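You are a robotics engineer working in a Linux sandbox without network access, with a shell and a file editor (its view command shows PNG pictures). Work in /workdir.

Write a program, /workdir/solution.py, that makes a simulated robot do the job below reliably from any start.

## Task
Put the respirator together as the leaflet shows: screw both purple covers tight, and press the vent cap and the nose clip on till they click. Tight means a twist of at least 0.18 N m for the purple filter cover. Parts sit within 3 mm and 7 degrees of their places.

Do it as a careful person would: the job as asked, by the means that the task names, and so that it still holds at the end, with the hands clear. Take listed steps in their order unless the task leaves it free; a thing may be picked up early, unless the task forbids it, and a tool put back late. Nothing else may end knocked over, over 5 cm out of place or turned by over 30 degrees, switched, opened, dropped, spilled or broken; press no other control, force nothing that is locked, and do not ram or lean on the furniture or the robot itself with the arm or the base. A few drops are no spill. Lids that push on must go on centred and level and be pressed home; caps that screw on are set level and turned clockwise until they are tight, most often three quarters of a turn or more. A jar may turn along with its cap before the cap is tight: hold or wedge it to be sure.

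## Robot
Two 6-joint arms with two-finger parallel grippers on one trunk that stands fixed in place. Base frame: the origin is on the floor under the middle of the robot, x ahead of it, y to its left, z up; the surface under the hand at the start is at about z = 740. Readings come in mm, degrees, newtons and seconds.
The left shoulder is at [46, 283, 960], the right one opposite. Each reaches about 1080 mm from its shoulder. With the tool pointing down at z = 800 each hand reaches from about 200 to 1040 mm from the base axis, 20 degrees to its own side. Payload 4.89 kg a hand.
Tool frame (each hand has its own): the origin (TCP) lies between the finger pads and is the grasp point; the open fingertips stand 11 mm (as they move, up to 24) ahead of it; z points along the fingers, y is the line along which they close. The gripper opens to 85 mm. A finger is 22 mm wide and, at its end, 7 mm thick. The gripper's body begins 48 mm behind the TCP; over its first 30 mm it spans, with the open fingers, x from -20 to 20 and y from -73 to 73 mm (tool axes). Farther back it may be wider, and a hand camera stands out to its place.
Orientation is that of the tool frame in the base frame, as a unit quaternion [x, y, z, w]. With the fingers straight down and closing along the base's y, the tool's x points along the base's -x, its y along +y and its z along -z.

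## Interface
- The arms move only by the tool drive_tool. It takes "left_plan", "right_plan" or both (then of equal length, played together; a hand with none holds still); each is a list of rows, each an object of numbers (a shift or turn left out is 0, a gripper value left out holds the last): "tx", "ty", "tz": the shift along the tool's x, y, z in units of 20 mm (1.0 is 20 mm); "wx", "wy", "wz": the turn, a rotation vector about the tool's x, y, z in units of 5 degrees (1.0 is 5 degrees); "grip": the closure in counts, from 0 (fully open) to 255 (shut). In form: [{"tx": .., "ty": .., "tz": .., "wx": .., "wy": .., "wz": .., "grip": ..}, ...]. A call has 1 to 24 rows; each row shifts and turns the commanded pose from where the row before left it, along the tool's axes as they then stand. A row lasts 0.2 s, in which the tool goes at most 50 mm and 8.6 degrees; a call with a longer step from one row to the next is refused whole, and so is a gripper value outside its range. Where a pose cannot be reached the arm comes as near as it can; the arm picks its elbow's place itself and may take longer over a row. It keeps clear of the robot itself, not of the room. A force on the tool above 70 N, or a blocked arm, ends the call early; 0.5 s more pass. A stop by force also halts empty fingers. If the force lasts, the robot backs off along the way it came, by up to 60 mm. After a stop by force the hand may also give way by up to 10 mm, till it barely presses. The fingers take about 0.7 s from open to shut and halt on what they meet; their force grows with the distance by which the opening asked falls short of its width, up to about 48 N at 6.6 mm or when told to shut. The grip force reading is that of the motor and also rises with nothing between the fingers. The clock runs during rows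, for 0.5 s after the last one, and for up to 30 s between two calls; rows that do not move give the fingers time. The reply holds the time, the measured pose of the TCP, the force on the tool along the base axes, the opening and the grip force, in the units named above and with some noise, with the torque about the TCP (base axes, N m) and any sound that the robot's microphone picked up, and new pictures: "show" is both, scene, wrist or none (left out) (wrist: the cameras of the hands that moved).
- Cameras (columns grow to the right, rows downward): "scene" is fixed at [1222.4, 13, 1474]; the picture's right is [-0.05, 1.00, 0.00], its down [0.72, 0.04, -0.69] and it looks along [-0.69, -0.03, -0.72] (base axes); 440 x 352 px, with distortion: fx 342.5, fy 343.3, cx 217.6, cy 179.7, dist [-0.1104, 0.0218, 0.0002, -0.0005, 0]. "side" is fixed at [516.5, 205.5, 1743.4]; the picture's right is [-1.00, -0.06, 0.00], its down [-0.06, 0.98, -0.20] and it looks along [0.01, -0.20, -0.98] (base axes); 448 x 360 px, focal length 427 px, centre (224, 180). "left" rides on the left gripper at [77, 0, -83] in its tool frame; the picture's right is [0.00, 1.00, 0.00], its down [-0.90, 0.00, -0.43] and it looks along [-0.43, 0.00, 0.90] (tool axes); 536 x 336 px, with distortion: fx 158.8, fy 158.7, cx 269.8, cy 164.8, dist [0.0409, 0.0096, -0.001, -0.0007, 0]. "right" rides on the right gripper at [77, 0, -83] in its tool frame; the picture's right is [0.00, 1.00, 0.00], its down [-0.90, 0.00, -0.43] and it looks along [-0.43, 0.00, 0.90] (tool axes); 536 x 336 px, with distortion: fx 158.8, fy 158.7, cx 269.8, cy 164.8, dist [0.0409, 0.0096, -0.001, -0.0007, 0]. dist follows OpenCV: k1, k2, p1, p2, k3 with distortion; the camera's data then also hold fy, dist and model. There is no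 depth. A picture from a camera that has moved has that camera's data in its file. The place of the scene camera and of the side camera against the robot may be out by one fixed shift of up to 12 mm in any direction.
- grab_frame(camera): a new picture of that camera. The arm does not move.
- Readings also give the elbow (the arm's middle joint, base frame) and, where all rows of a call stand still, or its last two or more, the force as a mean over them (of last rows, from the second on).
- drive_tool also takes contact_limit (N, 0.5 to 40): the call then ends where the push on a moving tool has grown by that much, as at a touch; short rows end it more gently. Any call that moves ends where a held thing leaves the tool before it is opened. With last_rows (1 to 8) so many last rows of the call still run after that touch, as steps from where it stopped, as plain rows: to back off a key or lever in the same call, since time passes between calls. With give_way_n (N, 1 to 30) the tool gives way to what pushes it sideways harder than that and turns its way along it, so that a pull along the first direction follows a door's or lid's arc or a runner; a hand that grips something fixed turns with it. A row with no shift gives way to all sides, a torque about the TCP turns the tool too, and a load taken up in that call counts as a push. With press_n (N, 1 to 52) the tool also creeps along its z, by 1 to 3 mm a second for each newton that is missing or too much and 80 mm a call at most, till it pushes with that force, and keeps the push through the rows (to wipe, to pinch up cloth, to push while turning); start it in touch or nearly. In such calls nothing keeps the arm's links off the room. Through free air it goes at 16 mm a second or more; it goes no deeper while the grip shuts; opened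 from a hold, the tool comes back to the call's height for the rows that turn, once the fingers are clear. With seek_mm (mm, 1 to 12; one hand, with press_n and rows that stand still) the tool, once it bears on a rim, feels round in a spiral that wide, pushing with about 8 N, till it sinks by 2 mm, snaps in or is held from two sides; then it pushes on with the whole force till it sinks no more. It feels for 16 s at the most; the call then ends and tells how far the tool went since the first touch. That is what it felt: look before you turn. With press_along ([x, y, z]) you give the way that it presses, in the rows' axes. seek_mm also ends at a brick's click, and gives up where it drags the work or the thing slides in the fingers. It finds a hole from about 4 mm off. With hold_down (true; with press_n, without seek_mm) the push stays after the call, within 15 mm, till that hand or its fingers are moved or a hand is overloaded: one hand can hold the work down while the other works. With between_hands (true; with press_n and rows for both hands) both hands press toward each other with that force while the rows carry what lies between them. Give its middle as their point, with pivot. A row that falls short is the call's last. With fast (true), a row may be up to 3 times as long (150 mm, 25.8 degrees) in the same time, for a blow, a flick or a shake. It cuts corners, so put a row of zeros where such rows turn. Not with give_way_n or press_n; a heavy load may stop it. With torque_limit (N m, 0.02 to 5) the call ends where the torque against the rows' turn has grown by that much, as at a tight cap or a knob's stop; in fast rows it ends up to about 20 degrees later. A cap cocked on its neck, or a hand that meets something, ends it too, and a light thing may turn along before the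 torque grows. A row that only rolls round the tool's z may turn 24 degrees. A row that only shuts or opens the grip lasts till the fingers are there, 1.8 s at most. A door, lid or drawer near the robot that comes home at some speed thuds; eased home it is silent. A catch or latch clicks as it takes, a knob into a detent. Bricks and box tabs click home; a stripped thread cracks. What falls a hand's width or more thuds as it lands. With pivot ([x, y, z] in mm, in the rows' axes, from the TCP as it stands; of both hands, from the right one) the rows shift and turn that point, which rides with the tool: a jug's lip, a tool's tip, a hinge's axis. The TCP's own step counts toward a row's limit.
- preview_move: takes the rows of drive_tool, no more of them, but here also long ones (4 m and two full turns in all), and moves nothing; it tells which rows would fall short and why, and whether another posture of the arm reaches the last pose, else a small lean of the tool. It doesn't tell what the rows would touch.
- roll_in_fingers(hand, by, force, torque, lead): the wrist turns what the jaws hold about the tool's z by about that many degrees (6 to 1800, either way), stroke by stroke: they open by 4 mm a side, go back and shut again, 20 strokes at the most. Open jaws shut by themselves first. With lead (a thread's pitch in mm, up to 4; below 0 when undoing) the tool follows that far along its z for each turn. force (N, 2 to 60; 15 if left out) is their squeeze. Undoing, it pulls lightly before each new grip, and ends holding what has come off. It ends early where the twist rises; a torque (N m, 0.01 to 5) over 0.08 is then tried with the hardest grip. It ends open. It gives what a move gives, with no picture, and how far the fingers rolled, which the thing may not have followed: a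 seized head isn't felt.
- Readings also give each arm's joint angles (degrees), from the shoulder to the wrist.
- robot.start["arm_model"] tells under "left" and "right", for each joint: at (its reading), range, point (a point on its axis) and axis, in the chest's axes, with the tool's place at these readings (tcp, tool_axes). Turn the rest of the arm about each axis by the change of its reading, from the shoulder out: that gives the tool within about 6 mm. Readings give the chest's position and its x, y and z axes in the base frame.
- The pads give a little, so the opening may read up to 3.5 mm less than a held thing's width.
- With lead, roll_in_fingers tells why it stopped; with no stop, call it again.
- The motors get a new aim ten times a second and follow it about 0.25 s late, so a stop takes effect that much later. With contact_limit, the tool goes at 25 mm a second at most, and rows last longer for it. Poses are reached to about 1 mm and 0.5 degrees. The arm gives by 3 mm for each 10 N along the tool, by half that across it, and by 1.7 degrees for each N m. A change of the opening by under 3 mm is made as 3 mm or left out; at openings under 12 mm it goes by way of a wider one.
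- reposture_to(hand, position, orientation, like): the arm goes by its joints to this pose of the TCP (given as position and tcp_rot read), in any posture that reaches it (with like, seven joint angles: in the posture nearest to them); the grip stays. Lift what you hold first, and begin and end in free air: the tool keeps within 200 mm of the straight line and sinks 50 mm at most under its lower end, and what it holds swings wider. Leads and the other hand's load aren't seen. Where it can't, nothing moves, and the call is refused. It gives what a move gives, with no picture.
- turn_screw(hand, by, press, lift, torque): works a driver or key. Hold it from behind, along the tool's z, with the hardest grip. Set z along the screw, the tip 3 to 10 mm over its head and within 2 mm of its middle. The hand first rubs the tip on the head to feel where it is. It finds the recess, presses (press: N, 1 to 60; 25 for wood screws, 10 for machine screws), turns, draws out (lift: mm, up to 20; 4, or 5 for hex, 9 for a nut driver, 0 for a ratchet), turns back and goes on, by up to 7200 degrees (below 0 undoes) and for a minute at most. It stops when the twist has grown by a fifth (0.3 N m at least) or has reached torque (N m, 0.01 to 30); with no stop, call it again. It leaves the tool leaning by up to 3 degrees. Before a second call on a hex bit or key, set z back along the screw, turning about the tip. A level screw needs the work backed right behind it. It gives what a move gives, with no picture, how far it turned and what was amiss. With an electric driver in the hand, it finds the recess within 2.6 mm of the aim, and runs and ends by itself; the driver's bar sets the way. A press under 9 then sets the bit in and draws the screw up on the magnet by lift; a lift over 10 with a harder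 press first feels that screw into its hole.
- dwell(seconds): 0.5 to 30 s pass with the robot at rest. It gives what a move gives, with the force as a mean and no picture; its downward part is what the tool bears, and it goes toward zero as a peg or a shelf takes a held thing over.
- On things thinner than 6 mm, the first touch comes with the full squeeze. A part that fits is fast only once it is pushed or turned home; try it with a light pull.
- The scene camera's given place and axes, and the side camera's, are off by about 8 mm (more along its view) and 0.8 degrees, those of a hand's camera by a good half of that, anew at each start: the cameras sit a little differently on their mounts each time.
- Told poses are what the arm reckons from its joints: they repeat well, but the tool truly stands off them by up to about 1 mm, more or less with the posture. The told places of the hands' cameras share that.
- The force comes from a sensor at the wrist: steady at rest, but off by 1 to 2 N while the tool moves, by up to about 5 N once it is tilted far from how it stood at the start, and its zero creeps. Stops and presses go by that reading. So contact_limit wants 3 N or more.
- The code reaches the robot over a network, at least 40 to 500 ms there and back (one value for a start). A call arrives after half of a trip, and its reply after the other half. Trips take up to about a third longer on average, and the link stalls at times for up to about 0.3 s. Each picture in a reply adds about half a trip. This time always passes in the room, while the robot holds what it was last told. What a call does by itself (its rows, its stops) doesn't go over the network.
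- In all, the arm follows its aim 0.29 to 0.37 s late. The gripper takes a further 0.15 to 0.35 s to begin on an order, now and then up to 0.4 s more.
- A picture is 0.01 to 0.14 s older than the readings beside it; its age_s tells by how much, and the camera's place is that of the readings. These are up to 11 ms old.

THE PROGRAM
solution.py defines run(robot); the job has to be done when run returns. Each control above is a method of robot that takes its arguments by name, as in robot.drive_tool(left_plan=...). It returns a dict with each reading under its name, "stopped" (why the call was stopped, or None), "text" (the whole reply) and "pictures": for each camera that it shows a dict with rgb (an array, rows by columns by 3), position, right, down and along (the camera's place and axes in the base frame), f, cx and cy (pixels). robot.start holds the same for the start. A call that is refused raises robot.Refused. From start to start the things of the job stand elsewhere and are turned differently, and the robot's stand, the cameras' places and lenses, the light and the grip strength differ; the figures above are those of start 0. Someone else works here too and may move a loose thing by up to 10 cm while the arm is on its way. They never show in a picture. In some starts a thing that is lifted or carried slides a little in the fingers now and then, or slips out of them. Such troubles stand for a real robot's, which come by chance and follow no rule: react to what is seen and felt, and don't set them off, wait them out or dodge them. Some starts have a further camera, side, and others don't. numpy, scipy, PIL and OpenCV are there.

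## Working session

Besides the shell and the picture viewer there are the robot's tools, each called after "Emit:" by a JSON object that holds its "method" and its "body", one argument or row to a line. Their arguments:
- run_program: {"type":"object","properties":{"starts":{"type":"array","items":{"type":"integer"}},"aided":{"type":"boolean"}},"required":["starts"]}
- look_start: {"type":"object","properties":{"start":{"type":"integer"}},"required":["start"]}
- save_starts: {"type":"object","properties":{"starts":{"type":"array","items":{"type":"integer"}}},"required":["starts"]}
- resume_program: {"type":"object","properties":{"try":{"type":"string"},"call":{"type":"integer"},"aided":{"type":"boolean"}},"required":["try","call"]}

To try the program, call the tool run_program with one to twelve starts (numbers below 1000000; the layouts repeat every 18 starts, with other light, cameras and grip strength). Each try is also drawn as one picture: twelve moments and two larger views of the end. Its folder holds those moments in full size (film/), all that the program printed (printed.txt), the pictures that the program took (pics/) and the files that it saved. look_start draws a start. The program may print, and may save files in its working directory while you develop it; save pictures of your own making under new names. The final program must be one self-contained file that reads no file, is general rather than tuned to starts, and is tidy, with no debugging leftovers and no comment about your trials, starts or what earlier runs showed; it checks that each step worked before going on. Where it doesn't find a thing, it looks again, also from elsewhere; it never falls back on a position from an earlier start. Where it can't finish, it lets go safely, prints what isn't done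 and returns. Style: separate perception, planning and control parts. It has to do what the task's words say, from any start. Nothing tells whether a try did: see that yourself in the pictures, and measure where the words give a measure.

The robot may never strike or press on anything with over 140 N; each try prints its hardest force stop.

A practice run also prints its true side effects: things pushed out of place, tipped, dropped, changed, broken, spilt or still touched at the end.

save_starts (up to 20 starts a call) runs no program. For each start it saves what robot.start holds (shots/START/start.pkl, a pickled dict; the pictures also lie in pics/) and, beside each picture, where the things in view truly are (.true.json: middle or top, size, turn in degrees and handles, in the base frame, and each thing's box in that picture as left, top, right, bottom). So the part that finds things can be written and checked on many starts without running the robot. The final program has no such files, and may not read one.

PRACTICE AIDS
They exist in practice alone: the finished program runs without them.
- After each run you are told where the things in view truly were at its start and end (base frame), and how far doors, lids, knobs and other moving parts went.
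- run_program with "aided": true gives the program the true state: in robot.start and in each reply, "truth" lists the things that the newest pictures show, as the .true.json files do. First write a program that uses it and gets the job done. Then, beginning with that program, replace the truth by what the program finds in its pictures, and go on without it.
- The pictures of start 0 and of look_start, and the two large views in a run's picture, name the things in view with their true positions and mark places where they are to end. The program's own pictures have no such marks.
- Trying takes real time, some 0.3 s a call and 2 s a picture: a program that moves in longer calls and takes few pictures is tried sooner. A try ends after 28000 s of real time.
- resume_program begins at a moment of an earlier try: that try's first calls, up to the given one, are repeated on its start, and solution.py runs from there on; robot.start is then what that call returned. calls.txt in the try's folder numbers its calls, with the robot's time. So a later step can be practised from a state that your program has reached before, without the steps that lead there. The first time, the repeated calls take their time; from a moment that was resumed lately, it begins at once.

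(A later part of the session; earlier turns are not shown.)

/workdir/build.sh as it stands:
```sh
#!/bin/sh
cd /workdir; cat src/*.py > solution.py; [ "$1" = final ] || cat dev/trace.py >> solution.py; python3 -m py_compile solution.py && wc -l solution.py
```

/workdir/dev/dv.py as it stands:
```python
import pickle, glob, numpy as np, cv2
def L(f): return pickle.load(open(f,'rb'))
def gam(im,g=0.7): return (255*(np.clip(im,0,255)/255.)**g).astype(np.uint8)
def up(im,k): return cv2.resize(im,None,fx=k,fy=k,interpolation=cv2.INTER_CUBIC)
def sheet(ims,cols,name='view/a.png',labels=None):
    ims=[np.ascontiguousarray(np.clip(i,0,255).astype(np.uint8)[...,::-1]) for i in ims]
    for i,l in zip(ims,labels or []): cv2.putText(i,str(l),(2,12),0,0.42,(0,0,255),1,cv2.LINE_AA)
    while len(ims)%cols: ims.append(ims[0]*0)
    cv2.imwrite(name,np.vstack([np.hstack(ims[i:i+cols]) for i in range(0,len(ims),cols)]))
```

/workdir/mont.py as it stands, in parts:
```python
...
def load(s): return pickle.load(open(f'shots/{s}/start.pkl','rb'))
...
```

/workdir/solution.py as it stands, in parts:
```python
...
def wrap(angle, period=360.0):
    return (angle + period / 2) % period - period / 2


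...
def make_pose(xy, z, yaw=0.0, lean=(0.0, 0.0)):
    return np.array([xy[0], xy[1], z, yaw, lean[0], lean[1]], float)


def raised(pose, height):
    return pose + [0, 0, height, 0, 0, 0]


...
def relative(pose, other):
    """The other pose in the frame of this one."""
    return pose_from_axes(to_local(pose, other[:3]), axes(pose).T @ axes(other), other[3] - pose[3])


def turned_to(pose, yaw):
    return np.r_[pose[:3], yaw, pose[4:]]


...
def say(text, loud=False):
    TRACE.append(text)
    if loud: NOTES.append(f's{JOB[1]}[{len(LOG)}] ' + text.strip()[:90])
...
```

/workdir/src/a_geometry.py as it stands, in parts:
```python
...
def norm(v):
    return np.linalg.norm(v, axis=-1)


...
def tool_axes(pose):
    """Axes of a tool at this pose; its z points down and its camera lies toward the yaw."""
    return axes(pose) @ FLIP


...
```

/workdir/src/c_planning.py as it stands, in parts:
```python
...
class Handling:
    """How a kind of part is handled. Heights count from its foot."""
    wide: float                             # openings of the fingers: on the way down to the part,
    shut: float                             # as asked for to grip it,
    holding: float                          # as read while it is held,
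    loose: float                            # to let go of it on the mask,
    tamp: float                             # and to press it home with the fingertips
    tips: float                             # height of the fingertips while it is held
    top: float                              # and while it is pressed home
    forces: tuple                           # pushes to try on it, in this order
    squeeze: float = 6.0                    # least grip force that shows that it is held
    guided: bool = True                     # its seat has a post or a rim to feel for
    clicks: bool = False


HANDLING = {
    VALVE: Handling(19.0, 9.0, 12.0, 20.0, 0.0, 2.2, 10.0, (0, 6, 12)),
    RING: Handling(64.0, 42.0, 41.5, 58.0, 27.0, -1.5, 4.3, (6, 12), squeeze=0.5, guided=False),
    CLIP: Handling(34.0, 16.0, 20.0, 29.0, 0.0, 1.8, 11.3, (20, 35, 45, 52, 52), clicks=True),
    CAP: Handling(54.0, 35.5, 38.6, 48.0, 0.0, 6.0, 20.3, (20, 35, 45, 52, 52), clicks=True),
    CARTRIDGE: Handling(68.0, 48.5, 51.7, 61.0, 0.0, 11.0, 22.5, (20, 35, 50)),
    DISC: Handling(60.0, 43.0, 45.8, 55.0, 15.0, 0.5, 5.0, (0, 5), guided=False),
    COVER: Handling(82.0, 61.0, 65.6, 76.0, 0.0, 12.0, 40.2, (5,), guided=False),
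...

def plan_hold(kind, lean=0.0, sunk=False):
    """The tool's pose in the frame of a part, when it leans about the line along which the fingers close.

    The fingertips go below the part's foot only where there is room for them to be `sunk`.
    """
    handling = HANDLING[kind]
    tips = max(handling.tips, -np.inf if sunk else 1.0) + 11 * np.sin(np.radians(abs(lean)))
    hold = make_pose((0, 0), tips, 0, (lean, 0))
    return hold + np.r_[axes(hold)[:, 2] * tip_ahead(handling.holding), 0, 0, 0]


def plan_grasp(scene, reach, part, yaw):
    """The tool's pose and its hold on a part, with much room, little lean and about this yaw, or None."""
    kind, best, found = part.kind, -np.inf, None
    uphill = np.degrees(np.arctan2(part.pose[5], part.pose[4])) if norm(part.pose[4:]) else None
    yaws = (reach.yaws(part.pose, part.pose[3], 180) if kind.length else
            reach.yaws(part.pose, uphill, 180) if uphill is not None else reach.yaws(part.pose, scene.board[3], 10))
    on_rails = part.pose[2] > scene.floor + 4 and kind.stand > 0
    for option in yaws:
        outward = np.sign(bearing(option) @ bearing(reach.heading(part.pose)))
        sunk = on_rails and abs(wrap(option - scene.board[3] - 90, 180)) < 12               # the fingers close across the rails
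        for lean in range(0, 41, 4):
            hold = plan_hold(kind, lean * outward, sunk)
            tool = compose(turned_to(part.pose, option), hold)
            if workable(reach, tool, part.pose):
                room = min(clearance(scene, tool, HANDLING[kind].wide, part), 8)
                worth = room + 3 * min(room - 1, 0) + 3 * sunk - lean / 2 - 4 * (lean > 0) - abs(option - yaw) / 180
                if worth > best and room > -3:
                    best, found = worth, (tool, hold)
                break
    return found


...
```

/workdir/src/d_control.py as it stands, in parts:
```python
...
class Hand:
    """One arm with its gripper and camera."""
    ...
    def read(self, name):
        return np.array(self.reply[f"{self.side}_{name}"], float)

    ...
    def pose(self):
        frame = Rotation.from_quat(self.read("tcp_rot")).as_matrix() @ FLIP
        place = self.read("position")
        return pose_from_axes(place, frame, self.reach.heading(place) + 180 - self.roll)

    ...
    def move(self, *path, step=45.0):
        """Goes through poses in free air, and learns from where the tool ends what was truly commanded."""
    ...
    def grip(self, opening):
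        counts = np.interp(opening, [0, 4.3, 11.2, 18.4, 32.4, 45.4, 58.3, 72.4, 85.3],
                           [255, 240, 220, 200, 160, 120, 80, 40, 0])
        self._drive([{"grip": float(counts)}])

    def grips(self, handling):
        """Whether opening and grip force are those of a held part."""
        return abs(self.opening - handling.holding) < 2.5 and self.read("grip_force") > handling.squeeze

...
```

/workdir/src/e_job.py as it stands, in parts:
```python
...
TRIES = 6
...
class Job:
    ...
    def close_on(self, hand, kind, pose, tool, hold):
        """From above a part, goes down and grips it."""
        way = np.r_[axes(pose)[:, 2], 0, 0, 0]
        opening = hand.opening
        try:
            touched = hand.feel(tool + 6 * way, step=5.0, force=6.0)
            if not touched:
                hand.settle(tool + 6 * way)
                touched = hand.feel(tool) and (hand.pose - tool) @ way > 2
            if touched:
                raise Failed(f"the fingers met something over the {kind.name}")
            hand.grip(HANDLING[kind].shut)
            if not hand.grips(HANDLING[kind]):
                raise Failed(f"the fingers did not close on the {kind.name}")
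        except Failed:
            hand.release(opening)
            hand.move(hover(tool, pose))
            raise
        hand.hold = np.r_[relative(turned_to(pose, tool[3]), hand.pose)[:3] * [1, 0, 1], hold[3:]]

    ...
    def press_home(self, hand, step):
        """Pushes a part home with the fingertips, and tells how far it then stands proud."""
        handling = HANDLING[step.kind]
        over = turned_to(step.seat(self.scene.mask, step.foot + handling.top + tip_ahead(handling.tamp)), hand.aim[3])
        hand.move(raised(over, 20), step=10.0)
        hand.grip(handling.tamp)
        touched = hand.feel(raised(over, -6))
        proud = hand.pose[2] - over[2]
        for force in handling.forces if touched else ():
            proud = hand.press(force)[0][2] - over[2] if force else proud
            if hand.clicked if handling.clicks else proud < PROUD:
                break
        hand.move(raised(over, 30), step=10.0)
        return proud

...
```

```bash
cd /workdir; cat src/b_w_mask.py src/b_x_parts.py src/b_y_scene.py dev/trace.py
```

```text
# ---- The board and the mask. Their poses, and those of loose parts, lie at their feet. ----

BOARD = (760.0, 330.0)
BOARD_HEIGHT = 9.0
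PLATE = (150.0, 160.0, 20.5)                # the white plate that the mask is strapped to
PLATE_HEIGHT = 18.2
PLATE_OUTLINE = rounded(*PLATE, PLATE_HEIGHT)
CUPS, VENT, NOSE = ((46.0, 0.0), (-46.0, 0.0)), (0.0, -52.0), (0.0, 46.0)
RIM = 80.0
MASK_BODY = ([(0, -12, 20, 58), (0, 20, 20, 40), (0, 45, 20, 27), (0, -4, 50, 42),        # level discs: x, y, z, radius
              (*NOSE, 45, 17), (*NOSE, 62, 15), (*VENT, 50, 19), (*VENT, 68, 17)]
             + [(*cup, z, 30) for cup in CUPS for z in (50, 65, RIM)])


def find_board(views):
    """The board's rough pose, with its y pointing away from the robot, or None."""
    cell = 8.0
    points = grid(make_pose((650, 0), TABLE + BOARD_HEIGHT), 1500, 1700, cell)
    seen = [view.sees(points) for view in views]
    teal = sum(view.tint("teal", view.sample(view.project(points))) * part for view, part in zip(views, seen))
    teal = (teal / np.maximum(sum(seen), 1)).astype(np.float32)
    offsets = grid(np.zeros(6), 900, 900, cell)
    best, found = 0.2, None
    for yaw in np.arange(0, 180, 1.5):
        distance = box_distance(to_local(make_pose((0, 0), 0, yaw), offsets), *BOARD)
        score = mean_over(teal, distance < 0) - 0.3 * mean_over(teal, (distance > 0) & (distance < 30))
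        if score.max() > best:
            best, place = score.max(), points.reshape(-1, 3)[score.argmax()]
            found = make_pose(place, place[2], yaw if bearing(yaw + 90) @ place[:2] > 0 else yaw + 180)
    return found


def match_mask(view, near, span, yaws, discs):
    """Searches a top view around a pose for the mask's light plate and dark body. Gives a score and the pose."""
    cell = 2.5
    points = grid(make_pose(near, near[2]), 2 * span + 260, 2 * span + 260, cell, PLATE_HEIGHT)
    colours, seen = view.sample(view.project(points)), view.sees(points)
    teal = np.where(seen, view.tint("teal", colours), 0.5).astype(np.float32)
    light = (np.clip(view.brightness(colours), -0.8, 0.3) * seen).astype(np.float32)
    patch = grid(make_pose(near, near[2]), 260, 260, cell, PLATE_HEIGHT)
    best = (-np.inf, near)
    for yaw in yaws:
        pose = make_pose(near, near[2], yaw)
        eye, local = to_local(pose, view.eye), to_local(pose, patch)
        distance, body, bare_body = box_distance(local, *PLATE), hidden(eye, local, discs), hidden(eye, local, MASK_BODY)
        plate, around = (distance < 0) & ~body, (distance > 0) & (distance < 14) & ~body
        score = mean_over(teal, around) - mean_over(teal, plate) + mean_over(light, plate) - mean_over(light, bare_body)
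        score[norm(points[..., :2] - near[:2]) > span] = -np.inf
        best = max(best, (score.max(), make_pose(points.reshape(-1, 3)[score.argmax()], near[2], yaw)), key=lambda b: b[0])
    return best


def plate_edges(view, mask, reach, discs):
    """The plate's edges that face away from the camera: there nothing but its top meets the board."""
    def judge(inner, outer):
        return np.minimum(2 * (view.tint("plain", inner) - view.tint("plain", outer)) - 0.3,
                          (view.brightness(inner) - view.brightness(outer) + 0.25) / 0.15)

    (points, normals), eye = PLATE_OUTLINE, to_local(mask, view.eye)
    usable = (((eye - points) * normals).sum(1) < -3) & view.sees(to_world(mask, points)) & ~hidden(eye, points, discs, 1.5)
    return Edges(view, mask, points, normals, judge, reach, usable)


def fit_mask(view, mask, discs):
    pose, shares = fit_outline([view], mask, partial(plate_edges, discs=discs), [X, Y, YAW])
    return pose, shares[0]


def calibrate(views, mask, discs):
    """Finds how a hand's camera sits on its mount, and the mask's pose, from several views of the plate."""
    yaws = mask[3] + np.arange(-9, 10, 3)
    edges = [plate_edges(view, fit_mask(view, match_mask(view, mask, 35, yaws, discs)[1], discs)[0], 2.0, discs)
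             for view in views]

    def placed(values):
        for view in views:
            view.set_mount(values[:6])
        return mask + [values[6], values[7], 0, values[8], 0, 0]

    def residuals(values):
        pose = placed(values)
        return np.concatenate([edge.misfit(pose) for edge in edges] + [0.05 * values[:6]])

    values = np.zeros(9)
    for scale in (3.0, 0.6, 0.3):
        values = least_squares(residuals, values, loss="cauchy", f_scale=scale).x
        edges = [plate_edges(view, placed(values), 1.5 + scale / 2, discs) for view in views]
    return values[:6], placed(values), np.array([edge.share(placed(values)) for edge in edges])


def pin_contrast(view, mask):
    """How clearly the mask's two nose pins and its vent post stand out as light spots."""
    contrast = 0.0
    for spot in ((-9.0, NOSE[1], 67.0), (9.0, NOSE[1], 67.0), (*VENT, 75.0)):
        middle, around = (view.brightness(view.sample(view.project(to_world(mask, circle(radius, 0, 12)[0] + spot))))
                          for radius in (1.0, 6.0))
        contrast += np.clip(middle.mean() - np.median(around), -0.3, 0.3)
    return contrast


# ---- Loose parts. ----

@dataclass(frozen=True)
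class Kind:
    """A kind of part. Its outline lies `face` above its foot."""
    name: str
    count: int
    tint: str
    width: float
    face: float
    height: float
    length: float = 0.0                     # of a part that isn't round
    bore: float = 0.0
    spokes: tuple = ()                      # radii between which its top has dark slots
    knob: float = 0.0                       # width of what rises above the outline
    stand: float = 0.0                      # height of the rails that it is laid out on

    @property
    def radius(self):
        return np.hypot(self.width, self.length) / 2

    def distance(self, points):
        """Signed distance from the outline."""
        if self.length:
            return box_distance(points, self.length, self.width, 5.0)
        return norm(points[..., :2]) - self.width / 2

    def outline(self):
        if self.length:
            return rounded(self.length, self.width, 5.0, self.face, 2.0)
        return circle(self.width / 2, self.face)


VALVE = Kind("valve disc", 3, "blue", 24.0, 1.7, 11.0, knob=12.0)
RING = Kind("sealing ring", 2, "warm", 51.3, 5.0, 5.0, bore=31.0, stand=8.0)
CLIP = Kind("nose clip", 1, "warm", 20.0, 11.0, 12.0, length=40.0)
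CAP = Kind("vent cap", 1, "plain", 39.0, 19.5, 21.0, spokes=(6.0, 15.0))
CARTRIDGE = Kind("filter cartridge", 2, "plain", 52.0, 26.0, 26.0, spokes=(8.0, 20.0))
DISC = Kind("filter disc", 2, "plain", 46.0, 5.0, 5.0, stand=8.0)
COVER = Kind("filter cover", 2, "purple", 66.0, 26.5, 41.0, knob=48.0)
KINDS = (VALVE, RING, CLIP, CAP, CARTRIDGE, DISC, COVER)


@dataclass(eq=False)
class Part:
    kind: Kind
    pose: np.ndarray
    score: float = 1.0


def match_part(view, kind, points, yaws):
    """For each yaw, how well each place of a top view fits as the middle of a part's outline."""
    colours = view.sample(view.project(points))
    tint, light = view.tint(kind.tint, colours), view.brightness(colours)
    scores = []
    for yaw in yaws:
        offsets = grid(make_pose((0, 0), 0, -yaw), kind.radius * 2 + 20, kind.radius * 2 + 20, norm(points[0, 1] - points[0, 0]))
        distance, radius = kind.distance(offsets), norm(offsets)
        inside, around = (distance < -1) & (radius >= kind.bore / 2), (distance > 3) & (distance < 9)
        fits = mean_over(tint, inside)
        if kind.tint == "plain":
            first, last = kind.spokes or (6.0, 17.0)
            for angle in range(0, 360, 90):
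                side = offsets[..., :2] @ bearing(angle) >= 0.6 * radius
                rim = mean_over(light, inside & side & (radius > last))
                slots = rim - mean_over(light, side & (radius > first) & (radius < last))
                lighter = rim - mean_over(light, around & side)
                shows = (slots + 0.02) / 0.1 if kind.spokes else np.minimum(1.5 - np.abs(slots) / 0.1, lighter / 0.1)
                fits = np.min([fits, shows, 2 * mean_over(tint, inside & side) - 1], axis=0)
        scores.append(np.maximum(fits, 0) * (1 - mean_over(tint, around)))
    return np.array(scores)


def find_parts(views, area, size, cell=2.0):
    """All parts that views from above show in an area, the clearest first."""
    found = []
    for kind in KINDS:
        points = grid(area, size[0] + 130, size[1] + 130, cell, kind.stand + kind.face)
        yaws = np.arange(0, 180, 15) if kind.length else [0]
        scores, total = 0, 0
        for view in views:
            slant = norm((view.eye - points)[..., :2]) / (view.eye - points)[..., 2]
            whole = cv2.erode(view.sees(points).astype(np.uint8), np.ones((int(kind.width / cell) + 1,) * 2))
            weight = whole * np.exp(-(slant / 0.5) ** 2)
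            scores, total = scores + match_part(view, kind, points, yaws) * weight, total + weight
        scores = scores / np.maximum(total, 0.02)
        best = scores.max(0)
        for row, column in np.argwhere((best > 0.2) & (best == cv2.dilate(best, np.ones((7, 7))))):
            pose = make_pose(points[row, column], area[2] + kind.stand, area[3] + yaws[scores[:, row, column].argmax()])
            found.append(Part(kind, pose, best[row, column]))
    parts = []
    for part in sorted(found, key=lambda part: -part.score):
        if all(norm((part.pose - other.pose)[:2]) > 0.4 * (part.kind.width + other.kind.width) for other in parts):
            parts.append(part)
    return [part for part in parts if box_distance(to_local(area, part.pose[:3]), *size) < 0]


def shows_part(view, kind, pose):
    """Whether a view shows a part's tint just inside its outline."""
    points = to_world(pose, kind.outline()[0] * [0.8, 0.8, 1])
    return view.tint(kind.tint, view.sample(view.project(points[None]))).mean() > 0.35


def part_edges(view, pose, reach, kind):
    """A part's silhouette: its foot where its side faces the camera, and its face elsewhere."""
    def judge(inner, outer):
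        differs = np.maximum(1 - view.tint(kind.tint, outer), (view.brightness(inner) - view.brightness(outer) - 0.05) / 0.15)
        return 2 * view.tint(kind.tint, inner) * np.minimum(differs, 1) - 0.3

    (points, normals), eye = kind.outline(), to_local(pose, view.eye)
    points[((eye - points) * normals).sum(1) > 0, 2] = 0
    knob = [(0, 0, z, kind.knob / 2) for z in np.linspace(kind.face + 1, kind.height, 3) if kind.knob]
    return Edges(view, pose, points, normals, judge, reach, ~hidden(eye, points, knob, 1.5))


def fit_part(views, kind, pose, free):
    return fit_outline(views, pose, partial(part_edges, kind=kind), free + [YAW] * bool(kind.length))


def measure_part(views, part, floor):
    """Fits a loose part to a view from above and any closer ones; None if they disagree.

    It lies level on the board or on its rails unless the views clearly show otherwise.
    """
    kind = part.kind
    fits = [fit_part(views, kind, make_pose(part.pose, floor + height, part.pose[3]), [X, Y]) for height in {0.0, kind.stand}]
    pose, shares = max(fits, key=lambda fit: fit[1].mean())
    if len(views) == 1:
        return pose
    leans = [part.pose[4:]] + [30 * bearing(angle) for angle in range(0, 360, 90) if shares.min() < 0.7]
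    free, free_shares = max((fit_part(views, kind, np.r_[part.pose[:4], lean], [X, Y, Z, LEAN_X, LEAN_Y]) for lean in leans),
                            key=lambda fit: fit[1].mean())
    if (norm(free[4:]) > 16 or abs(free[2] - pose[2]) > 4) and free_shares.min() > max(shares.min() + 0.1, 0.4):
        return free
    (above, _), (close, share) = (fit_part([view], kind, pose, [X, Y]) for view in (views[0], views[-1]))
    return above if share[0] > 0.25 and norm((above - close)[:2]) < 3 else None


class Scene:
    """What is known of the board, the mask and the parts."""

    def __init__(self, board):
        self.board, self.mask = board, None
        self.parts, self.rails = [], []
        self.discs = list(MASK_BODY)        # the mask with what is fitted to it

    @property
    def floor(self):
        return self.board[2]

    def note_parts(self, views, area, size, forget):
        """Enters the parts that these views show in an area; within `forget` of its middle they replace all others."""
        def apart(part, others):
            return all(norm((part.pose - other.pose)[:2]) > 20 for other in others)

        found = [part for part in find_parts(views, area, size)
                 if box_distance(to_local(self.mask, part.pose[:3]), *PLATE) > 0
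                 and box_distance(to_local(self.board, part.pose[:3]), *BOARD) < (80 if part.score > 0.55 else 0)]
        near = [part for part in found if norm((part.pose - area)[:2]) < forget]
        self.parts = near + [part for part in self.parts if norm((part.pose - area)[:2]) >= forget and apart(part, near)]
        self.parts += [part for part in found if part.score > 0.6 and apart(part, self.parts)]

    def note_mask(self, view):
        """Follows the mask; tells whether this view shows it well enough to aim by."""
        for yaws in (np.arange(-8, 9, 4), np.arange(-60, 61, 4)):
            rough = match_mask(view, self.mask, 130, self.mask[3] + yaws, self.discs)[1]
            pose, share = fit_mask(view, rough, self.discs)
            if share > 0.2:
                self.mask = pose
                return norm((pose[:3] - view.eye)[:2]) < 45
        return False

    def mask_stayed(self, view):
        pose, share = fit_mask(view, self.mask, self.discs)
        return share > 0.06 and norm((pose - self.mask)[:2]) < 2.5

    def note_fitted(self, step):
        self.discs += [(*step.xy, step.foot + z, step.kind.radius) for z in (0, step.kind.face)]
        if step.kind.knob:
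            self.discs.append((*step.xy, step.foot + step.kind.height, step.kind.knob / 2))


# ---- development harness ----
import pickle, sys, time, traceback
np.set_printoptions(suppress=True, linewidth=200, precision=1)
LOG = []; TRACE = []; NOTES = []; JOB = [None, -1]
def say(text, loud=False):
    TRACE.append(text)
    if loud: NOTES.append(f's{JOB[1]}[{len(LOG)}] ' + text.strip()[:90])
def _where():
    f = sys._getframe(2)
    while f.f_code.co_name in ('look', 'look_at', '_w', '<listcomp>', '<genexpr>', '_look'): f = f.f_back
    return f.f_code.co_name
def _look(self):
    self.rest(); r = self.robot.grab_frame(camera=self.side); j = JOB[0]
    LOG.append(dict(tag=_where(), side=self.side, pic=r['pictures'][self.side], pose=self.pose, mount=self.mount, truth=r.get('truth'), opening=self.opening,
                    step=JOB[1], time=self.reply['time'], mask=j.scene.mask, board=j.scene.board, hold=self.hold, grip=float(self.read('grip_force'))))
    return View(r['pictures'][self.side], self.mount, self.pose)
Hand.look = _look
def _trace(cls, name, show, before=None):
    inner = getattr(cls, name)
    def _w(self, *a, **k):
        if before: before(self, *a, **k)
        try: r = inner(self, *a, **k)
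        except Exception as e:
            if not getattr(e, 'said', 0): say(f'  !{name}: {type(e).__name__} {e}', True)
            e.said = 1; raise
        text = show(self, r, *a, **k)
        if text: say(text)
        return r
    setattr(cls, name, _w)
def _step(j, step, *a): JOB[1] = STEPS.index(step)
_trace(Job, 'attempt', lambda *a: '', _step)
_trace(Job, 'pick', lambda j, h, s: f'[{len(LOG)}] t={h.reply["time"]:.0f} pick {s.kind.name} {h.side} at {h.pose} hold {h.hold} w={h.opening} g={h.read("grip_force")}')
_trace(Job, 'calibrate', lambda j, r, h: f'calibrated {h.side} {h.mount} mask {j.scene.mask}')
_trace(Job, 'take_stock', lambda j, r: 'stock ' + ' '.join(f'{p.kind.name.split()[0][:4]}{p.kind.name.split()[1][:4]}:{p.score:.2f}' for p in j.scene.parts))
_trace(Job, 'lay_down', lambda j, r, *a: f'   laid at {j.scene.parts[-1].pose}')
_trace(Job, 'aim_at_seat', lambda j, r, *a: f'   aim {r}')
_trace(Job, 'press_home', lambda j, r, h, s: f'   proud {r:.1f} clicked {h.clicked}')
_trace(Hand, 'feel', lambda h, r, g, **k: f'      feel {r} {(h.pose - g)[:3]} F {h.read("ft_force")}' if h.hold is not None else '')
def _press(h, r, f, *a, **k):
    if 'seek_mm' in k: say(f'      seek {r[0]} ' + str(r[1])[25:70], 'sank' not in str(r[1]))
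_trace(Hand, 'press', _press)
_trace(Hand, 'screw', lambda h, r, *a: f'   screwed {r} {h.pose} M {h.read("moment")}')
#_trace(Job, 'choose_hand', lambda j, r, p, s: f'   choose {r.side} {p.pose[:2]} of ' + ' '.join(f'{q.pose[:2]}{q.score:.2f}' for q in j.scene.parts if q.kind is p.kind))
_take = Hand._take
def _take2(self, reply):
    heard = [l for l in reply['text'].splitlines() if 'heard' in l]
    s = reply['stopped']
    if heard or (s and 'force on the tool changed' not in s): say(f'     * {reply["time"]} {heard} {(s or "")[:90].split("): ")[-1]} at {reply[self.side + "_position"]}', 'thud' in str(heard) or '70 N' in str(s) or 'left the' in str(s))
    return _take(self, reply)
Hand._take = _take2
_job_init = Job.__init__
def _init(self, robot): JOB[0] = self; _job_init(self, robot)
Job.__init__ = _init
_run = run
def run(robot):
    t = time.process_time()
    try: _run(robot)
    except Exception: say(traceback.format_exc()); print(traceback.format_exc()[-500:])
    print('last step', JOB[1], 'cpu', round(time.process_time() - t), 'pics', len(LOG), '|', ' | '.join(NOTES)[:900])
    open('trace.txt', 'w').write('\n'.join(TRACE) + '\n')
    pickle.dump(dict(start=dict(robot.start), log=LOG), open('data.pkl', 'wb'))
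```

```bash
cd /workdir; cp -r src keep/src_022; python3 - <<'E'
import re
p='src/c_planning.py'; s=open(p).read()
s=s.replace('''    squeeze: float = 6.0                    # least grip force that shows that it is held
''','''    aside: float = 0.0                      # how far off its middle it is gripped
''')
s=s.replace("RING: Handling(64.0, 42.0, 41.5, 58.0, 27.0, -1.5, 4.3, (6, 12), squeeze=0.5, guided=False),",
            "RING: Handling(26.0, 9.0, 13.0, 22.0, 27.0, 0.8, 4.3, (6, 12), aside=18.3, guided=False),")
s=s.replace('''def plan_hold(kind, lean=0.0, sunk=False):
    """The tool's pose in the frame of a part, when it leans about the line along which the fingers close.

    The fingertips go below the part's foot only where there is room for them to be `sunk`.
    """
    handling = HANDLING[kind]
    tips = max(handling.tips, -np.inf if sunk else 1.0) + 11 * np.sin(np.radians(abs(lean)))
    hold = make_pose((0, 0), tips, 0, (lean, 0))
''','''def plan_hold(kind, lean=0.0):
    """The tool's pose in the frame of a part, when it leans about the line along which the fingers close."""
    handling = HANDLING[kind]
    hold = make_pose((0, handling.aside), handling.tips + 11 * np.sin(np.radians(abs(lean))), 0, (lean, 0))
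''')
s=s.replace('''    on_rails = part.pose[2] > scene.floor + 4 and kind.stand > 0
''','')
s=s.replace('''        sunk = on_rails and abs(wrap(option - scene.board[3] - 90, 180)) < 12               # the fingers close across the rails
''','')
s=s.replace("plan_hold(kind, lean * outward, sunk)","plan_hold(kind, lean * outward)").replace(" + 3 * sunk","")
s=s.replace("DISC: Handling(60.0, 43.0, 45.8, 55.0, 15.0, 0.5,","DISC: Handling(60.0, 43.0, 45.8, 55.0, 15.0, 0.8,")
open(p,'w').write(s)
p='src/d_control.py'; s=open(p).read()
s=s.replace('abs(self.opening - handling.holding) < 2.5 and self.read("grip_force") > handling.squeeze','abs(self.opening - handling.holding) < 3.5 and self.read("grip_force") > 4')
open(p,'w').write(s)
p='src/e_job.py'; s=open(p).read()
s=s.replace("hand.hold = np.r_[relative(turned_to(pose, tool[3]), hand.pose)[:3] * [1, 0, 1], hold[3:]]",
"x, _, z = relative(turned_to(pose, tool[3]), hand.pose)[:3]\n        hand.hold = np.r_[x, hold[1], z, hold[3:]]")
s=s.replace('''        hand.move(raised(over, 20), step=10.0)
        hand.grip(handling.tamp)''','''        hand.move(np.r_[hand.aim[:2], raised(over, 20)[2:]], raised(over, 20), step=10.0)
        hand.grip(handling.tamp)''')
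open(p,'w').write(s)
E
./build.sh; cat >> solution.py <<'E'
STEPS = STEPS[3:5]; TRIES = 2
_g = Hand.grip
def _g2(self, o):
    _g(self, o); say(f'      grip {o} -> {self.opening} g={self.read("grip_force")}')
Hand.grip = _g2
E
```

```text
1295 solution.py
```

Emit:
{"method": "run_program", "body": {
  "starts": [13,14,30],
  "aided": true
}}

```text
start 13: the program ran to its end; ended at 220 s after 150 calls; force stops 0; side effects: none; picture: runs/023_start13/film.png
truly, at the start (base frame, mm): respirator mask middle [678.0, 103.0, 789.0], turned 135.0 degrees; blue valve disc middle [836.0, 255.0, 754.0], turned 73.0 degrees; blue valve disc middle [648.0, -44.0, 754.0], turned 96.0 degrees; blue valve disc middle [360.0, -8.0, 754.0], turned -164.0 degrees; orange sealing ring middle [684.0, 277.0, 759.0], turned -135.0 degrees; grey filter cartridge middle [504.0, 163.0, 762.0], turned -92.0 degrees; white filter disc middle [780.0, 316.0, 759.0], turned -135.0 degrees; orange sealing ring middle [472.0, 65.0, 759.0], turned -135.0 degrees; grey filter cartridge middle [445.0, -165.0, 762.0], turned -114.0 degrees; white filter disc middle [433.0, -30.0, 759.0], turned -135.0 degrees; purple filter cover middle [945.0, 197.0, 769.0], turned 100.0 degrees; purple filter cover middle [517.0, -73.0, 769.0], turned 52.0 degrees; silver vent cap middle [644.0, 230.0, 759.0], turned -123.0 degrees; yellow nose clip middle [600.0, -6.0, 755.0], turned -168.0 degrees; leaflet middle [837.0, -117.0, 873.0], turned -141.0 degrees; teal project board middle [646.0, 104.0, 748.0], turned -135.0 degrees
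truly, at the end (base frame, mm): respirator mask middle [678.0, 103.0, 789.0], turned 135.0 degrees; blue valve disc middle [836.0, 255.0, 754.0], turned 73.0 degrees; blue valve disc middle [648.0, -44.0, 754.0], turned 96.0 degrees; blue valve disc middle [360.0, -8.0, 754.0], turned -164.0 degrees; orange sealing ring middle [710.0, 70.0, 819.0], turned -135.0 degrees; grey filter cartridge middle [504.0, 163.0, 762.0], turned -92.0 degrees; white filter disc middle [780.0, 316.0, 759.0], turned -135.0 degrees; orange sealing ring middle [645.0, 135.0, 819.0], turned -132.0 degrees; grey filter cartridge middle [445.0, -165.0, 762.0], turned -114.0 degrees; white filter disc middle [433.0, -30.0, 759.0], turned -135.0 degrees; purple filter cover middle [945.0, 197.0, 769.0], turned 100.0 degrees; purple filter cover middle [517.0, -73.0, 769.0], turned 52.0 degrees; silver vent cap middle [644.0, 230.0, 759.0], turned -123.0 degrees; yellow nose clip middle [600.0, -6.0, 755.0], turned -168.0 degrees
last step 1 cpu 21 pics 38 |

start 14: the program ran to its end; ended at 246 s after 155 calls; force stops 0; side effects: none; picture: runs/023_start14/film.png
truly, at the start (base frame, mm): respirator mask middle [716.0, -108.0, 789.0], turned -135.0 degrees; blue valve disc middle [614.0, -156.0, 754.0], turned -4.0 degrees; blue valve disc middle [468.0, -40.0, 750.0], turned 130.0 degrees; blue valve disc middle [540.0, -54.0, 754.0], turned -60.0 degrees; orange sealing ring middle [720.0, 100.0, 759.0], turned -135.0 degrees; grey filter cartridge middle [637.0, 21.0, 762.0], turned 116.0 degrees; white filter disc middle [815.0, 139.0, 759.0], turned -135.0 degrees; orange sealing ring middle [508.0, -112.0, 759.0], turned -135.0 degrees; grey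 filter cartridge middle [421.0, -260.0, 762.0], turned 66.0 degrees; white filter disc middle [469.0, -207.0, 759.0], turned -135.0 degrees; purple filter cover middle [955.0, 133.0, 769.0], turned -75.0 degrees; purple filter cover middle [381.0, -172.0, 769.0], turned -28.0 degrees; silver vent cap middle [862.0, -8.0, 759.0], turned 28.0 degrees; yellow nose clip middle [588.0, -367.0, 755.0], turned 166.0 degrees; teal project board middle [681.0, -73.0, 748.0], turned -135.0 degrees
truly, at the end (base frame, mm): respirator mask middle [716.0, -108.0, 789.0], turned -135.0 degrees; blue valve disc middle [614.0, -156.0, 754.0], turned -4.0 degrees; blue valve disc middle [468.0, -40.0, 750.0], turned 130.0 degrees; blue valve disc middle [540.0, -54.0, 754.0], turned -60.0 degrees; orange sealing ring middle [748.0, -75.0, 819.0], turned -98.0 degrees; grey filter cartridge middle [637.0, 20.0, 762.0], turned 116.0 degrees; white filter disc middle [815.0, 139.0, 759.0], turned -135.0 degrees; orange sealing ring middle [685.0, -141.0, 819.0], turned -139.0 degrees; grey filter cartridge middle [421.0, -260.0, 762.0], turned 66.0 degrees; white filter disc middle [469.0, -207.0, 759.0], turned -135.0 degrees; purple filter cover middle [955.0, 133.0, 769.0], turned -75.0 degrees; purple filter cover middle [381.0, -172.0, 769.0], turned -28.0 degrees; silver vent cap middle [862.0, -8.0, 759.0], turned 28.0 degrees; yellow nose clip middle [588.0, -367.0, 755.0], turned 166.0 degrees
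last step 1 cpu 21 pics 38 |

start 30: the program ran to its end; ended at 264 s after 153 calls; force stops 0; side effects: none; picture: runs/023_start30/film.png
truly, at the start (base frame, mm): respirator mask middle [716.0, -108.0, 789.0], turned -135.0 degrees; blue valve disc middle [758.0, 189.0, 754.0], turned -157.0 degrees; blue valve disc middle [904.0, -22.0, 754.0], turned 78.0 degrees; blue valve disc middle [679.0, -243.0, 754.0], turned -118.0 degrees; orange sealing ring middle [720.0, 100.0, 759.0], turned -135.0 degrees; grey filter cartridge middle [805.0, -2.0, 762.0], turned -150.0 degrees; white filter disc middle [815.0, 139.0, 759.0], turned -135.0 degrees; orange sealing ring middle [508.0, -112.0, 759.0], turned -135.0 degrees; grey filter cartridge middle [582.0, -216.0, 762.0], turned -125.0 degrees; white filter disc middle [469.0, -207.0, 759.0], turned -135.0 degrees; purple filter cover middle [834.0, 222.0, 769.0], turned -133.0 degrees; purple filter cover middle [406.0, -171.0, 769.0], turned -45.0 degrees; silver vent cap middle [964.0, 96.0, 759.0], turned -76.0 degrees; yellow nose clip middle [590.0, -371.0, 755.0], turned 50.0 degrees; leaflet middle [846.0, -316.0, 873.0], turned -135.0 degrees; teal project board middle [681.0, -73.0, 748.0], turned -135.0 degrees
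truly, at the end (base frame, mm): respirator mask middle [716.0, -108.0, 789.0], turned -135.0 degrees; blue valve disc middle [758.0, 189.0, 754.0], turned -157.0 degrees; blue valve disc middle [904.0, -22.0, 754.0], turned 78.0 degrees; blue valve disc middle [679.0, -243.0, 754.0], turned -118.0 degrees; orange sealing ring middle [749.0, -76.0, 819.0], turned -99.0 degrees; grey filter cartridge middle [805.0, -2.0, 762.0], turned -150.0 degrees; white filter disc middle [815.0, 139.0, 759.0], turned -135.0 degrees; orange sealing ring middle [683.0, -142.0, 819.0], turned -131.0 degrees; grey filter cartridge middle [582.0, -216.0, 762.0], turned -125.0 degrees; white filter disc middle [469.0, -207.0, 759.0], turned -135.0 degrees; purple filter cover middle [834.0, 222.0, 769.0], turned -133.0 degrees; purple filter cover middle [406.0, -171.0, 769.0], turned -45.0 degrees; silver vent cap middle [965.0, 96.0, 759.0], turned -76.0 degrees; yellow nose clip middle [590.0, -371.0, 755.0], turned 50.0 degrees
last step 1 cpu 20 pics 38 |
```

```bash
cd /workdir; for s in 13 14 30; do grep -v "calibr\|stock" runs/023_start$s/trace.txt | cut -c1-170; echo; done; cat dev/pics.py
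```

```text
      grip 26.0 -> 26.0 g=0.0
      grip 9.0 -> 12.0 g=7.4
[30] t=156 pick sealing ring left at [470.7  46.5 831.8 175.1  -0.   -0. ] hold [ 0.2 18.3 24.7  0.   0.   0. ] w=12.0 g=7.7
   aim [645.4 116.7 855.2 179.8  -0.   -0. ]
      feel False [-0.  -0.2  0.2] F [0.3 0.  0.1]
      grip 22.0 -> 21.6 g=0.1
      grip 27.0 -> 26.9 g=0.1
   proud -0.5 clicked False
      grip 26.0 -> 26.9 g=0.1
      grip 9.0 -> 12.0 g=8.9
[35] t=194 pick sealing ring left at [683.  258.7 832.1 175.   -0.   -0.2] hold [ 0.4 18.3 25.3  0.   0.   0. ] w=12.0 g=8.7
   aim [710.4  51.5 855.8 179.8  -0.   -0. ]
      feel False [-0.2  0.4  0.5] F [ 0.2 -0.5  0.3]
      grip 22.0 -> 21.6 g=0.0
      grip 27.0 -> 26.9 g=0.0
   proud -0.9 clicked False

      grip 26.0 -> 26.0 g=0.2
      grip 9.0 -> 12.1 g=18.3
[30] t=161 pick sealing ring right at [510.6 -93.7 831.7 344.8   0.1   0.2] hold [-0.1 18.3 24.5  0.   0.   0. ] w=12.1 g=18.2
   aim [ 687.3 -122.6  855.   345.    -0.    -0. ]
      feel False [-0.2  0.1 -0.5] F [-0.6  0.   0.2]
      grip 22.0 -> 22.4 g=0.0
      grip 27.0 -> 26.4 g=0.1
   proud -0.3 clicked False
      grip 26.0 -> 25.7 g=0.2
      grip 9.0 -> 12.1 g=17.1
[35] t=215 pick sealing ring left at [717.   82.1 831.9 175.2  -0.2   0. ] hold [ 0.2 18.3 25.2  0.   0.   0. ] w=12.1 g=17.0
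   aim [757.  -91.1 855.7 210.   -0.   -0. ]
      feel False [ 0.2 -0.7 -0.5] F [ 0.  -0.1 -0.5]
      grip 22.0 -> 21.6 g=0.1
      grip 27.0 -> 26.4 g=0.2
   proud 0.4 clicked False

      grip 26.0 -> 26.0 g=0.1
      grip 9.0 -> 12.0 g=16.0
[30] t=174 pick sealing ring right at [513.3 -93.3 832.1 344.8  -0.   -0. ] hold [-0.2 18.3 24.7  0.   0.   0. ] w=12.0 g=16.1
   aim [ 689.4 -123.2  855.2  345.1   -0.    -0. ]
      feel False [-0.2 -0.2 -0.5] F [-0.1 -0.1  0.4]
      grip 22.0 -> 22.4 g=0.0
      grip 27.0 -> 26.4 g=0.0
   proud 1.1 clicked False
      grip 26.0 -> 26.0 g=0.1
      grip 9.0 -> 12.0 g=16.3
[35] t=232 pick sealing ring left at [717.4  82.7 832.6 175.1  -0.1  -0.1] hold [ 0.1 18.3 24.9  0.   0.   0. ] w=12.0 g=16.2
   aim [757.5 -91.4 855.4 210.   -0.   -0. ]
      feel False [ 0.  -0.5  0. ] F [ 0.1 -0.1  0.8]
      grip 22.0 -> 21.7 g=0.0
      grip 27.0 -> 26.4 g=0.0
   proud 0.5 clicked False

exec(open('dev/load.py').read())
d=L(sys.argv[1]+'/data.pkl'); idx=eval(sys.argv[2]); k=float(sys.argv[3]) if len(sys.argv)>3 else 1
ims=[up(gam(d['log'][i]['pic']['rgb'],.8),k) for i in idx]
sheet(ims,max(1,int(1650/ims[0].shape[1])),labels=[f"{i} {d['log'][i]['tag']} {d['log'][i]['side']} step {d['log'][i]['step']}" for i in idx])
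```

```bash
cd /workdir; python3 dev/pics.py runs/023_start13 "[29,30,31,32,34,35,36,37]" 1
```

```text
(no output)
```

View /workdir/view/a.png

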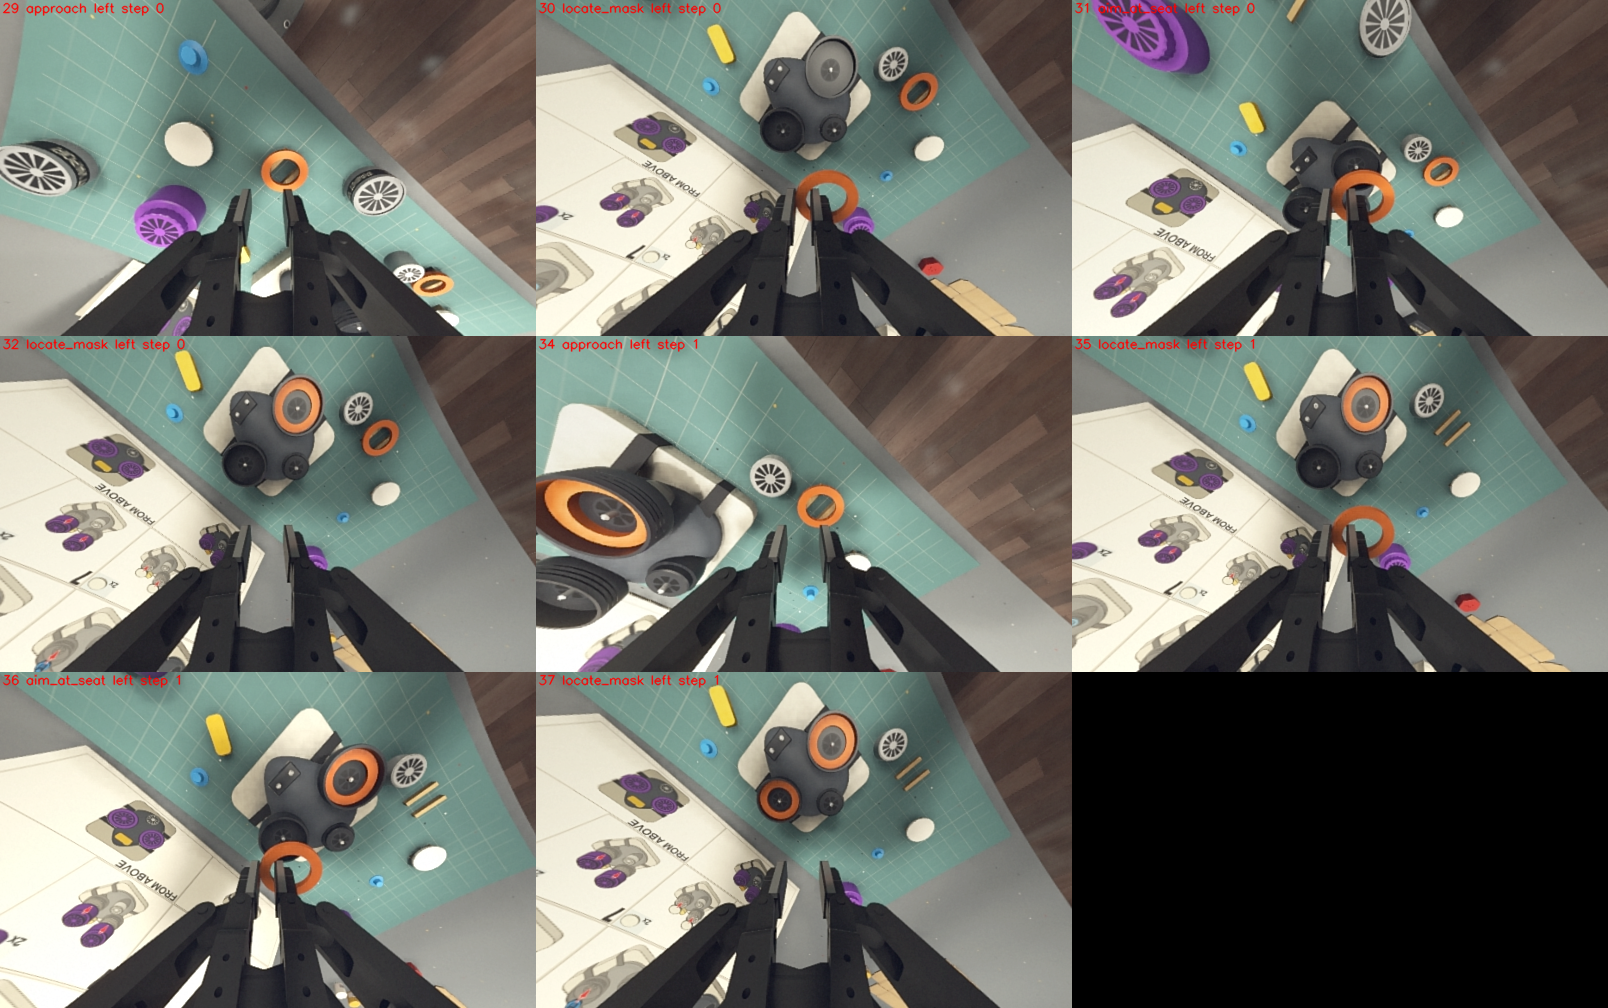

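```bash
cd /workdir; cat dev/load.py; cat dev/t_inhand.py; python3 - <<'E'
exec(open('dev/load.py').read())
for s in (13,14,30):
    d=L(f'runs/023_start{s}/data.pkl')
    for e in d['log']:
        if e['hold'] is None: continue
        for t in e['truth']:
            if 'ring' in t['name']:
                p=np.array(t.get('middle'))
                loc=(p-e['pose'][:3])@tool_axes(e['pose'])
                if norm(loc)<40: print(s,e['tag'],e['side'],loc,e['opening'],e['grip'], {k:v for k,v in t.items() if k not in('name','box','middle')})
E
```

```text
import sys; sys.path.insert(0,'/workdir/dev'); sys.path.insert(0,'/workdir')
from dv import *
import os
for f in sorted(glob.glob('/workdir/src/[abc]*.py')): exec(compile(open(f).read(),f,'exec'))
RUNS=sorted(glob.glob('/workdir/runs/01[45]_start*/data.pkl'))
def tb(d):
    b=[t for t in d['truth'] if 'board' in t['name']][0]; return make_pose(b['centre'],749,b['yaw'])
def tm(d):
    b=[t for t in d['truth'] if 'mask' in t['name']][0]; return make_pose(b['centre'],749,b['yaw'])
def mk(d,e,mount=np.zeros(6)): return View(e['pic'],mount,e['pose']).balance(grid(tb(d),740,310,8).reshape(-1,3))
def mk(d,e,mount=np.zeros(6)): return View(e['pic'],mount,e['pose'])
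NAME={'blue':VALVE,'orange':RING,'yellow':CLIP,'silver':CAP,'grey':CARTRIDGE,'white':DISC,'purple':COVER}
def tparts(d): return [(NAME[t['name'].split()[0]],t) for t in d['truth'] if t['name'].split()[0] in NAME and t['name'].endswith(NAME[t['name'].split()[0]].name)]
np.set_printoptions(suppress=True,linewidth=220,precision=2)
def vw(e): return View(e['pic'],e['mount'],e['pose'])
def tl(e): return tparts(dict(truth=e['truth']))
def draw(v,k,p,half=50,n=300,reach=2.0):
    c=v.project(to_world(p,[0,0,k.height/2])); s=n/(2*half); g=c+(np.dstack(np.meshgrid(np.arange(n),np.arange(n)))-n/2)/s
    im=np.ascontiguousarray(gam(v.sample(g),.6)); e=part_edges(v,p,reach,k); f=lambda a:tuple(((a-c)*s+n/2).round().astype(int).tolist())
    for a,w in zip(e.pixels,e.weight):
        if w>.2: cv2.circle(im,f(a),1,(255,0,0),-1)
    for a in v.project(to_world(p,e.points)): cv2.circle(im,f(a),1,(255,255,0),-1)
    return im
exec(open('dev/load.py').read())
res={}
for f in sorted(sum([glob.glob(a+'/data.pkl') for a in sys.argv[1:]],[])):
    d=L(f)
    for i,e in enumerate(d['log']):
        if e['tag'] in('place','ferry','locate_mask') and e['truth'] and e['opening']>8:
            exp=compose(e['pose'],relative(e['hold'],np.zeros(6)))
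            _,k,t=min([(norm(np.array(t['centre'])-exp[:3]),k,t) for k,t in tl(e)],key=lambda a:a[0])
            dd=to_local(exp,t['centre'])-[0,0,k.height/2]
            v=vw(e); fx=np.r_[axes(exp)[:,0],0,0,0]; fz=np.r_[axes(exp)[:,2],0,0,0]
            p,s=fit_outline([v],exp,partial(part_edges,kind=k),[fx]); p2,s2=fit_outline([v],exp,partial(part_edges,kind=k),[fx,fz])
            res.setdefault(k.name,[]).append(f"{f.split('/')[1][9:]}:{i}{e['tag'][0]} t({dd[0]:.1f},{dd[2]:.1f}) x{to_local(exp,p[:3])[0]:.1f}/{s[0]:.2f} xz({to_local(exp,p2[:3])[0]:.1f},{to_local(exp,p2[:3])[2]:.1f})")
for k,v in res.items(): print(k); print('  '+' | '.join(v[:14]))Traceback (most recent call last):
  File "<stdin>", line 9, in <module>
TypeError: unsupported operand type(s) for -: 'NoneType' and 'float'
```

```bash
cd /workdir; python3 - <<'E'
exec(open('dev/load.py').read())
for s in (13,14,30):
    d=L(f'runs/023_start{s}/data.pkl')
    for e in d['log']:
        if e['hold'] is None: continue
        for t in e['truth']:
            if 'ring' in t['name']:
                p=np.array(t.get('centre'))
                loc=(p-e['pose'][:3])@tool_axes(e['pose'])
                if norm(loc)<40: print(s,e['tag'],e['side'],loc,e['opening'],e['grip'], {k:v for k,v in t.items() if k not in('name','box','centre')})
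E
```

```text
13 locate_mask left [ 0.43 18.93 21.9 ] 12.0 7.4 {'size': [51.0, 51.0, 5.0], 'yaw': -134.0, 'tilt': 0, 'foot_top_z': [926.0, 931.0]}
13 aim_at_seat left [ 0.48 18.54 22.46] 12.0 7.6 {'size': [51.0, 51.0, 5.0], 'yaw': -129.0, 'tilt': 0, 'foot_top_z': [881.0, 886.0]}
13 locate_mask left [ 0.57 18.41 23.23] 12.0 8.2 {'size': [51.0, 51.0, 5.0], 'yaw': -135.0, 'tilt': 0, 'foot_top_z': [926.0, 931.0]}
13 aim_at_seat left [ 0.75 18.9  22.18] 12.0 8.8 {'size': [51.0, 51.0, 5.0], 'yaw': -130.0, 'tilt': 1, 'foot_top_z': [881.0, 886.0]}
14 locate_mask right [-0.1  19.16 21.55] 12.1 17.8 {'size': [51.0, 51.0, 5.0], 'yaw': -139.0, 'tilt': 1, 'foot_top_z': [926.0, 931.0]}
14 aim_at_seat right [-0.19 19.19 21.85] 12.1 17.9 {'size': [51.0, 51.0, 5.0], 'yaw': -139.0, 'tilt': 1, 'foot_top_z': [880.0, 886.0]}
14 locate_mask left [-0.41 19.62 22.62] 12.1 16.7 {'size': [51.0, 51.0, 5.0], 'yaw': -103.0, 'tilt': 1, 'foot_top_z': [925.0, 931.0]}
14 aim_at_seat left [-0.62 18.98 22.48] 12.1 17.0 {'size': [51.0, 51.0, 5.0], 'yaw': -98.0, 'tilt': 1, 'foot_top_z': [880.0, 886.0]}
30 locate_mask right [-0.19 19.94 22.7 ] 12.0 16.0 {'size': [51.0, 51.0, 5.0], 'yaw': -133.0, 'tilt': 0, 'foot_top_z': [926.0, 931.0]}
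30 aim_at_seat right [-0.16 20.47 22.65] 12.0 16.2 {'size': [51.0, 51.0, 5.0], 'yaw': -133.0, 'tilt': 0, 'foot_top_z': [880.0, 885.0]}
30 locate_mask left [-0.4  19.65 21.92] 12.0 16.1 {'size': [51.0, 51.0, 5.0], 'yaw': -104.0, 'tilt': 1, 'foot_top_z': [925.0, 932.0]}
30 aim_at_seat left [-0.23 19.22 22.38] 12.0 16.9 {'size': [51.0, 51.0, 5.0], 'yaw': -99.0, 'tilt': 1, 'foot_top_z': [880.0, 886.0]}
```

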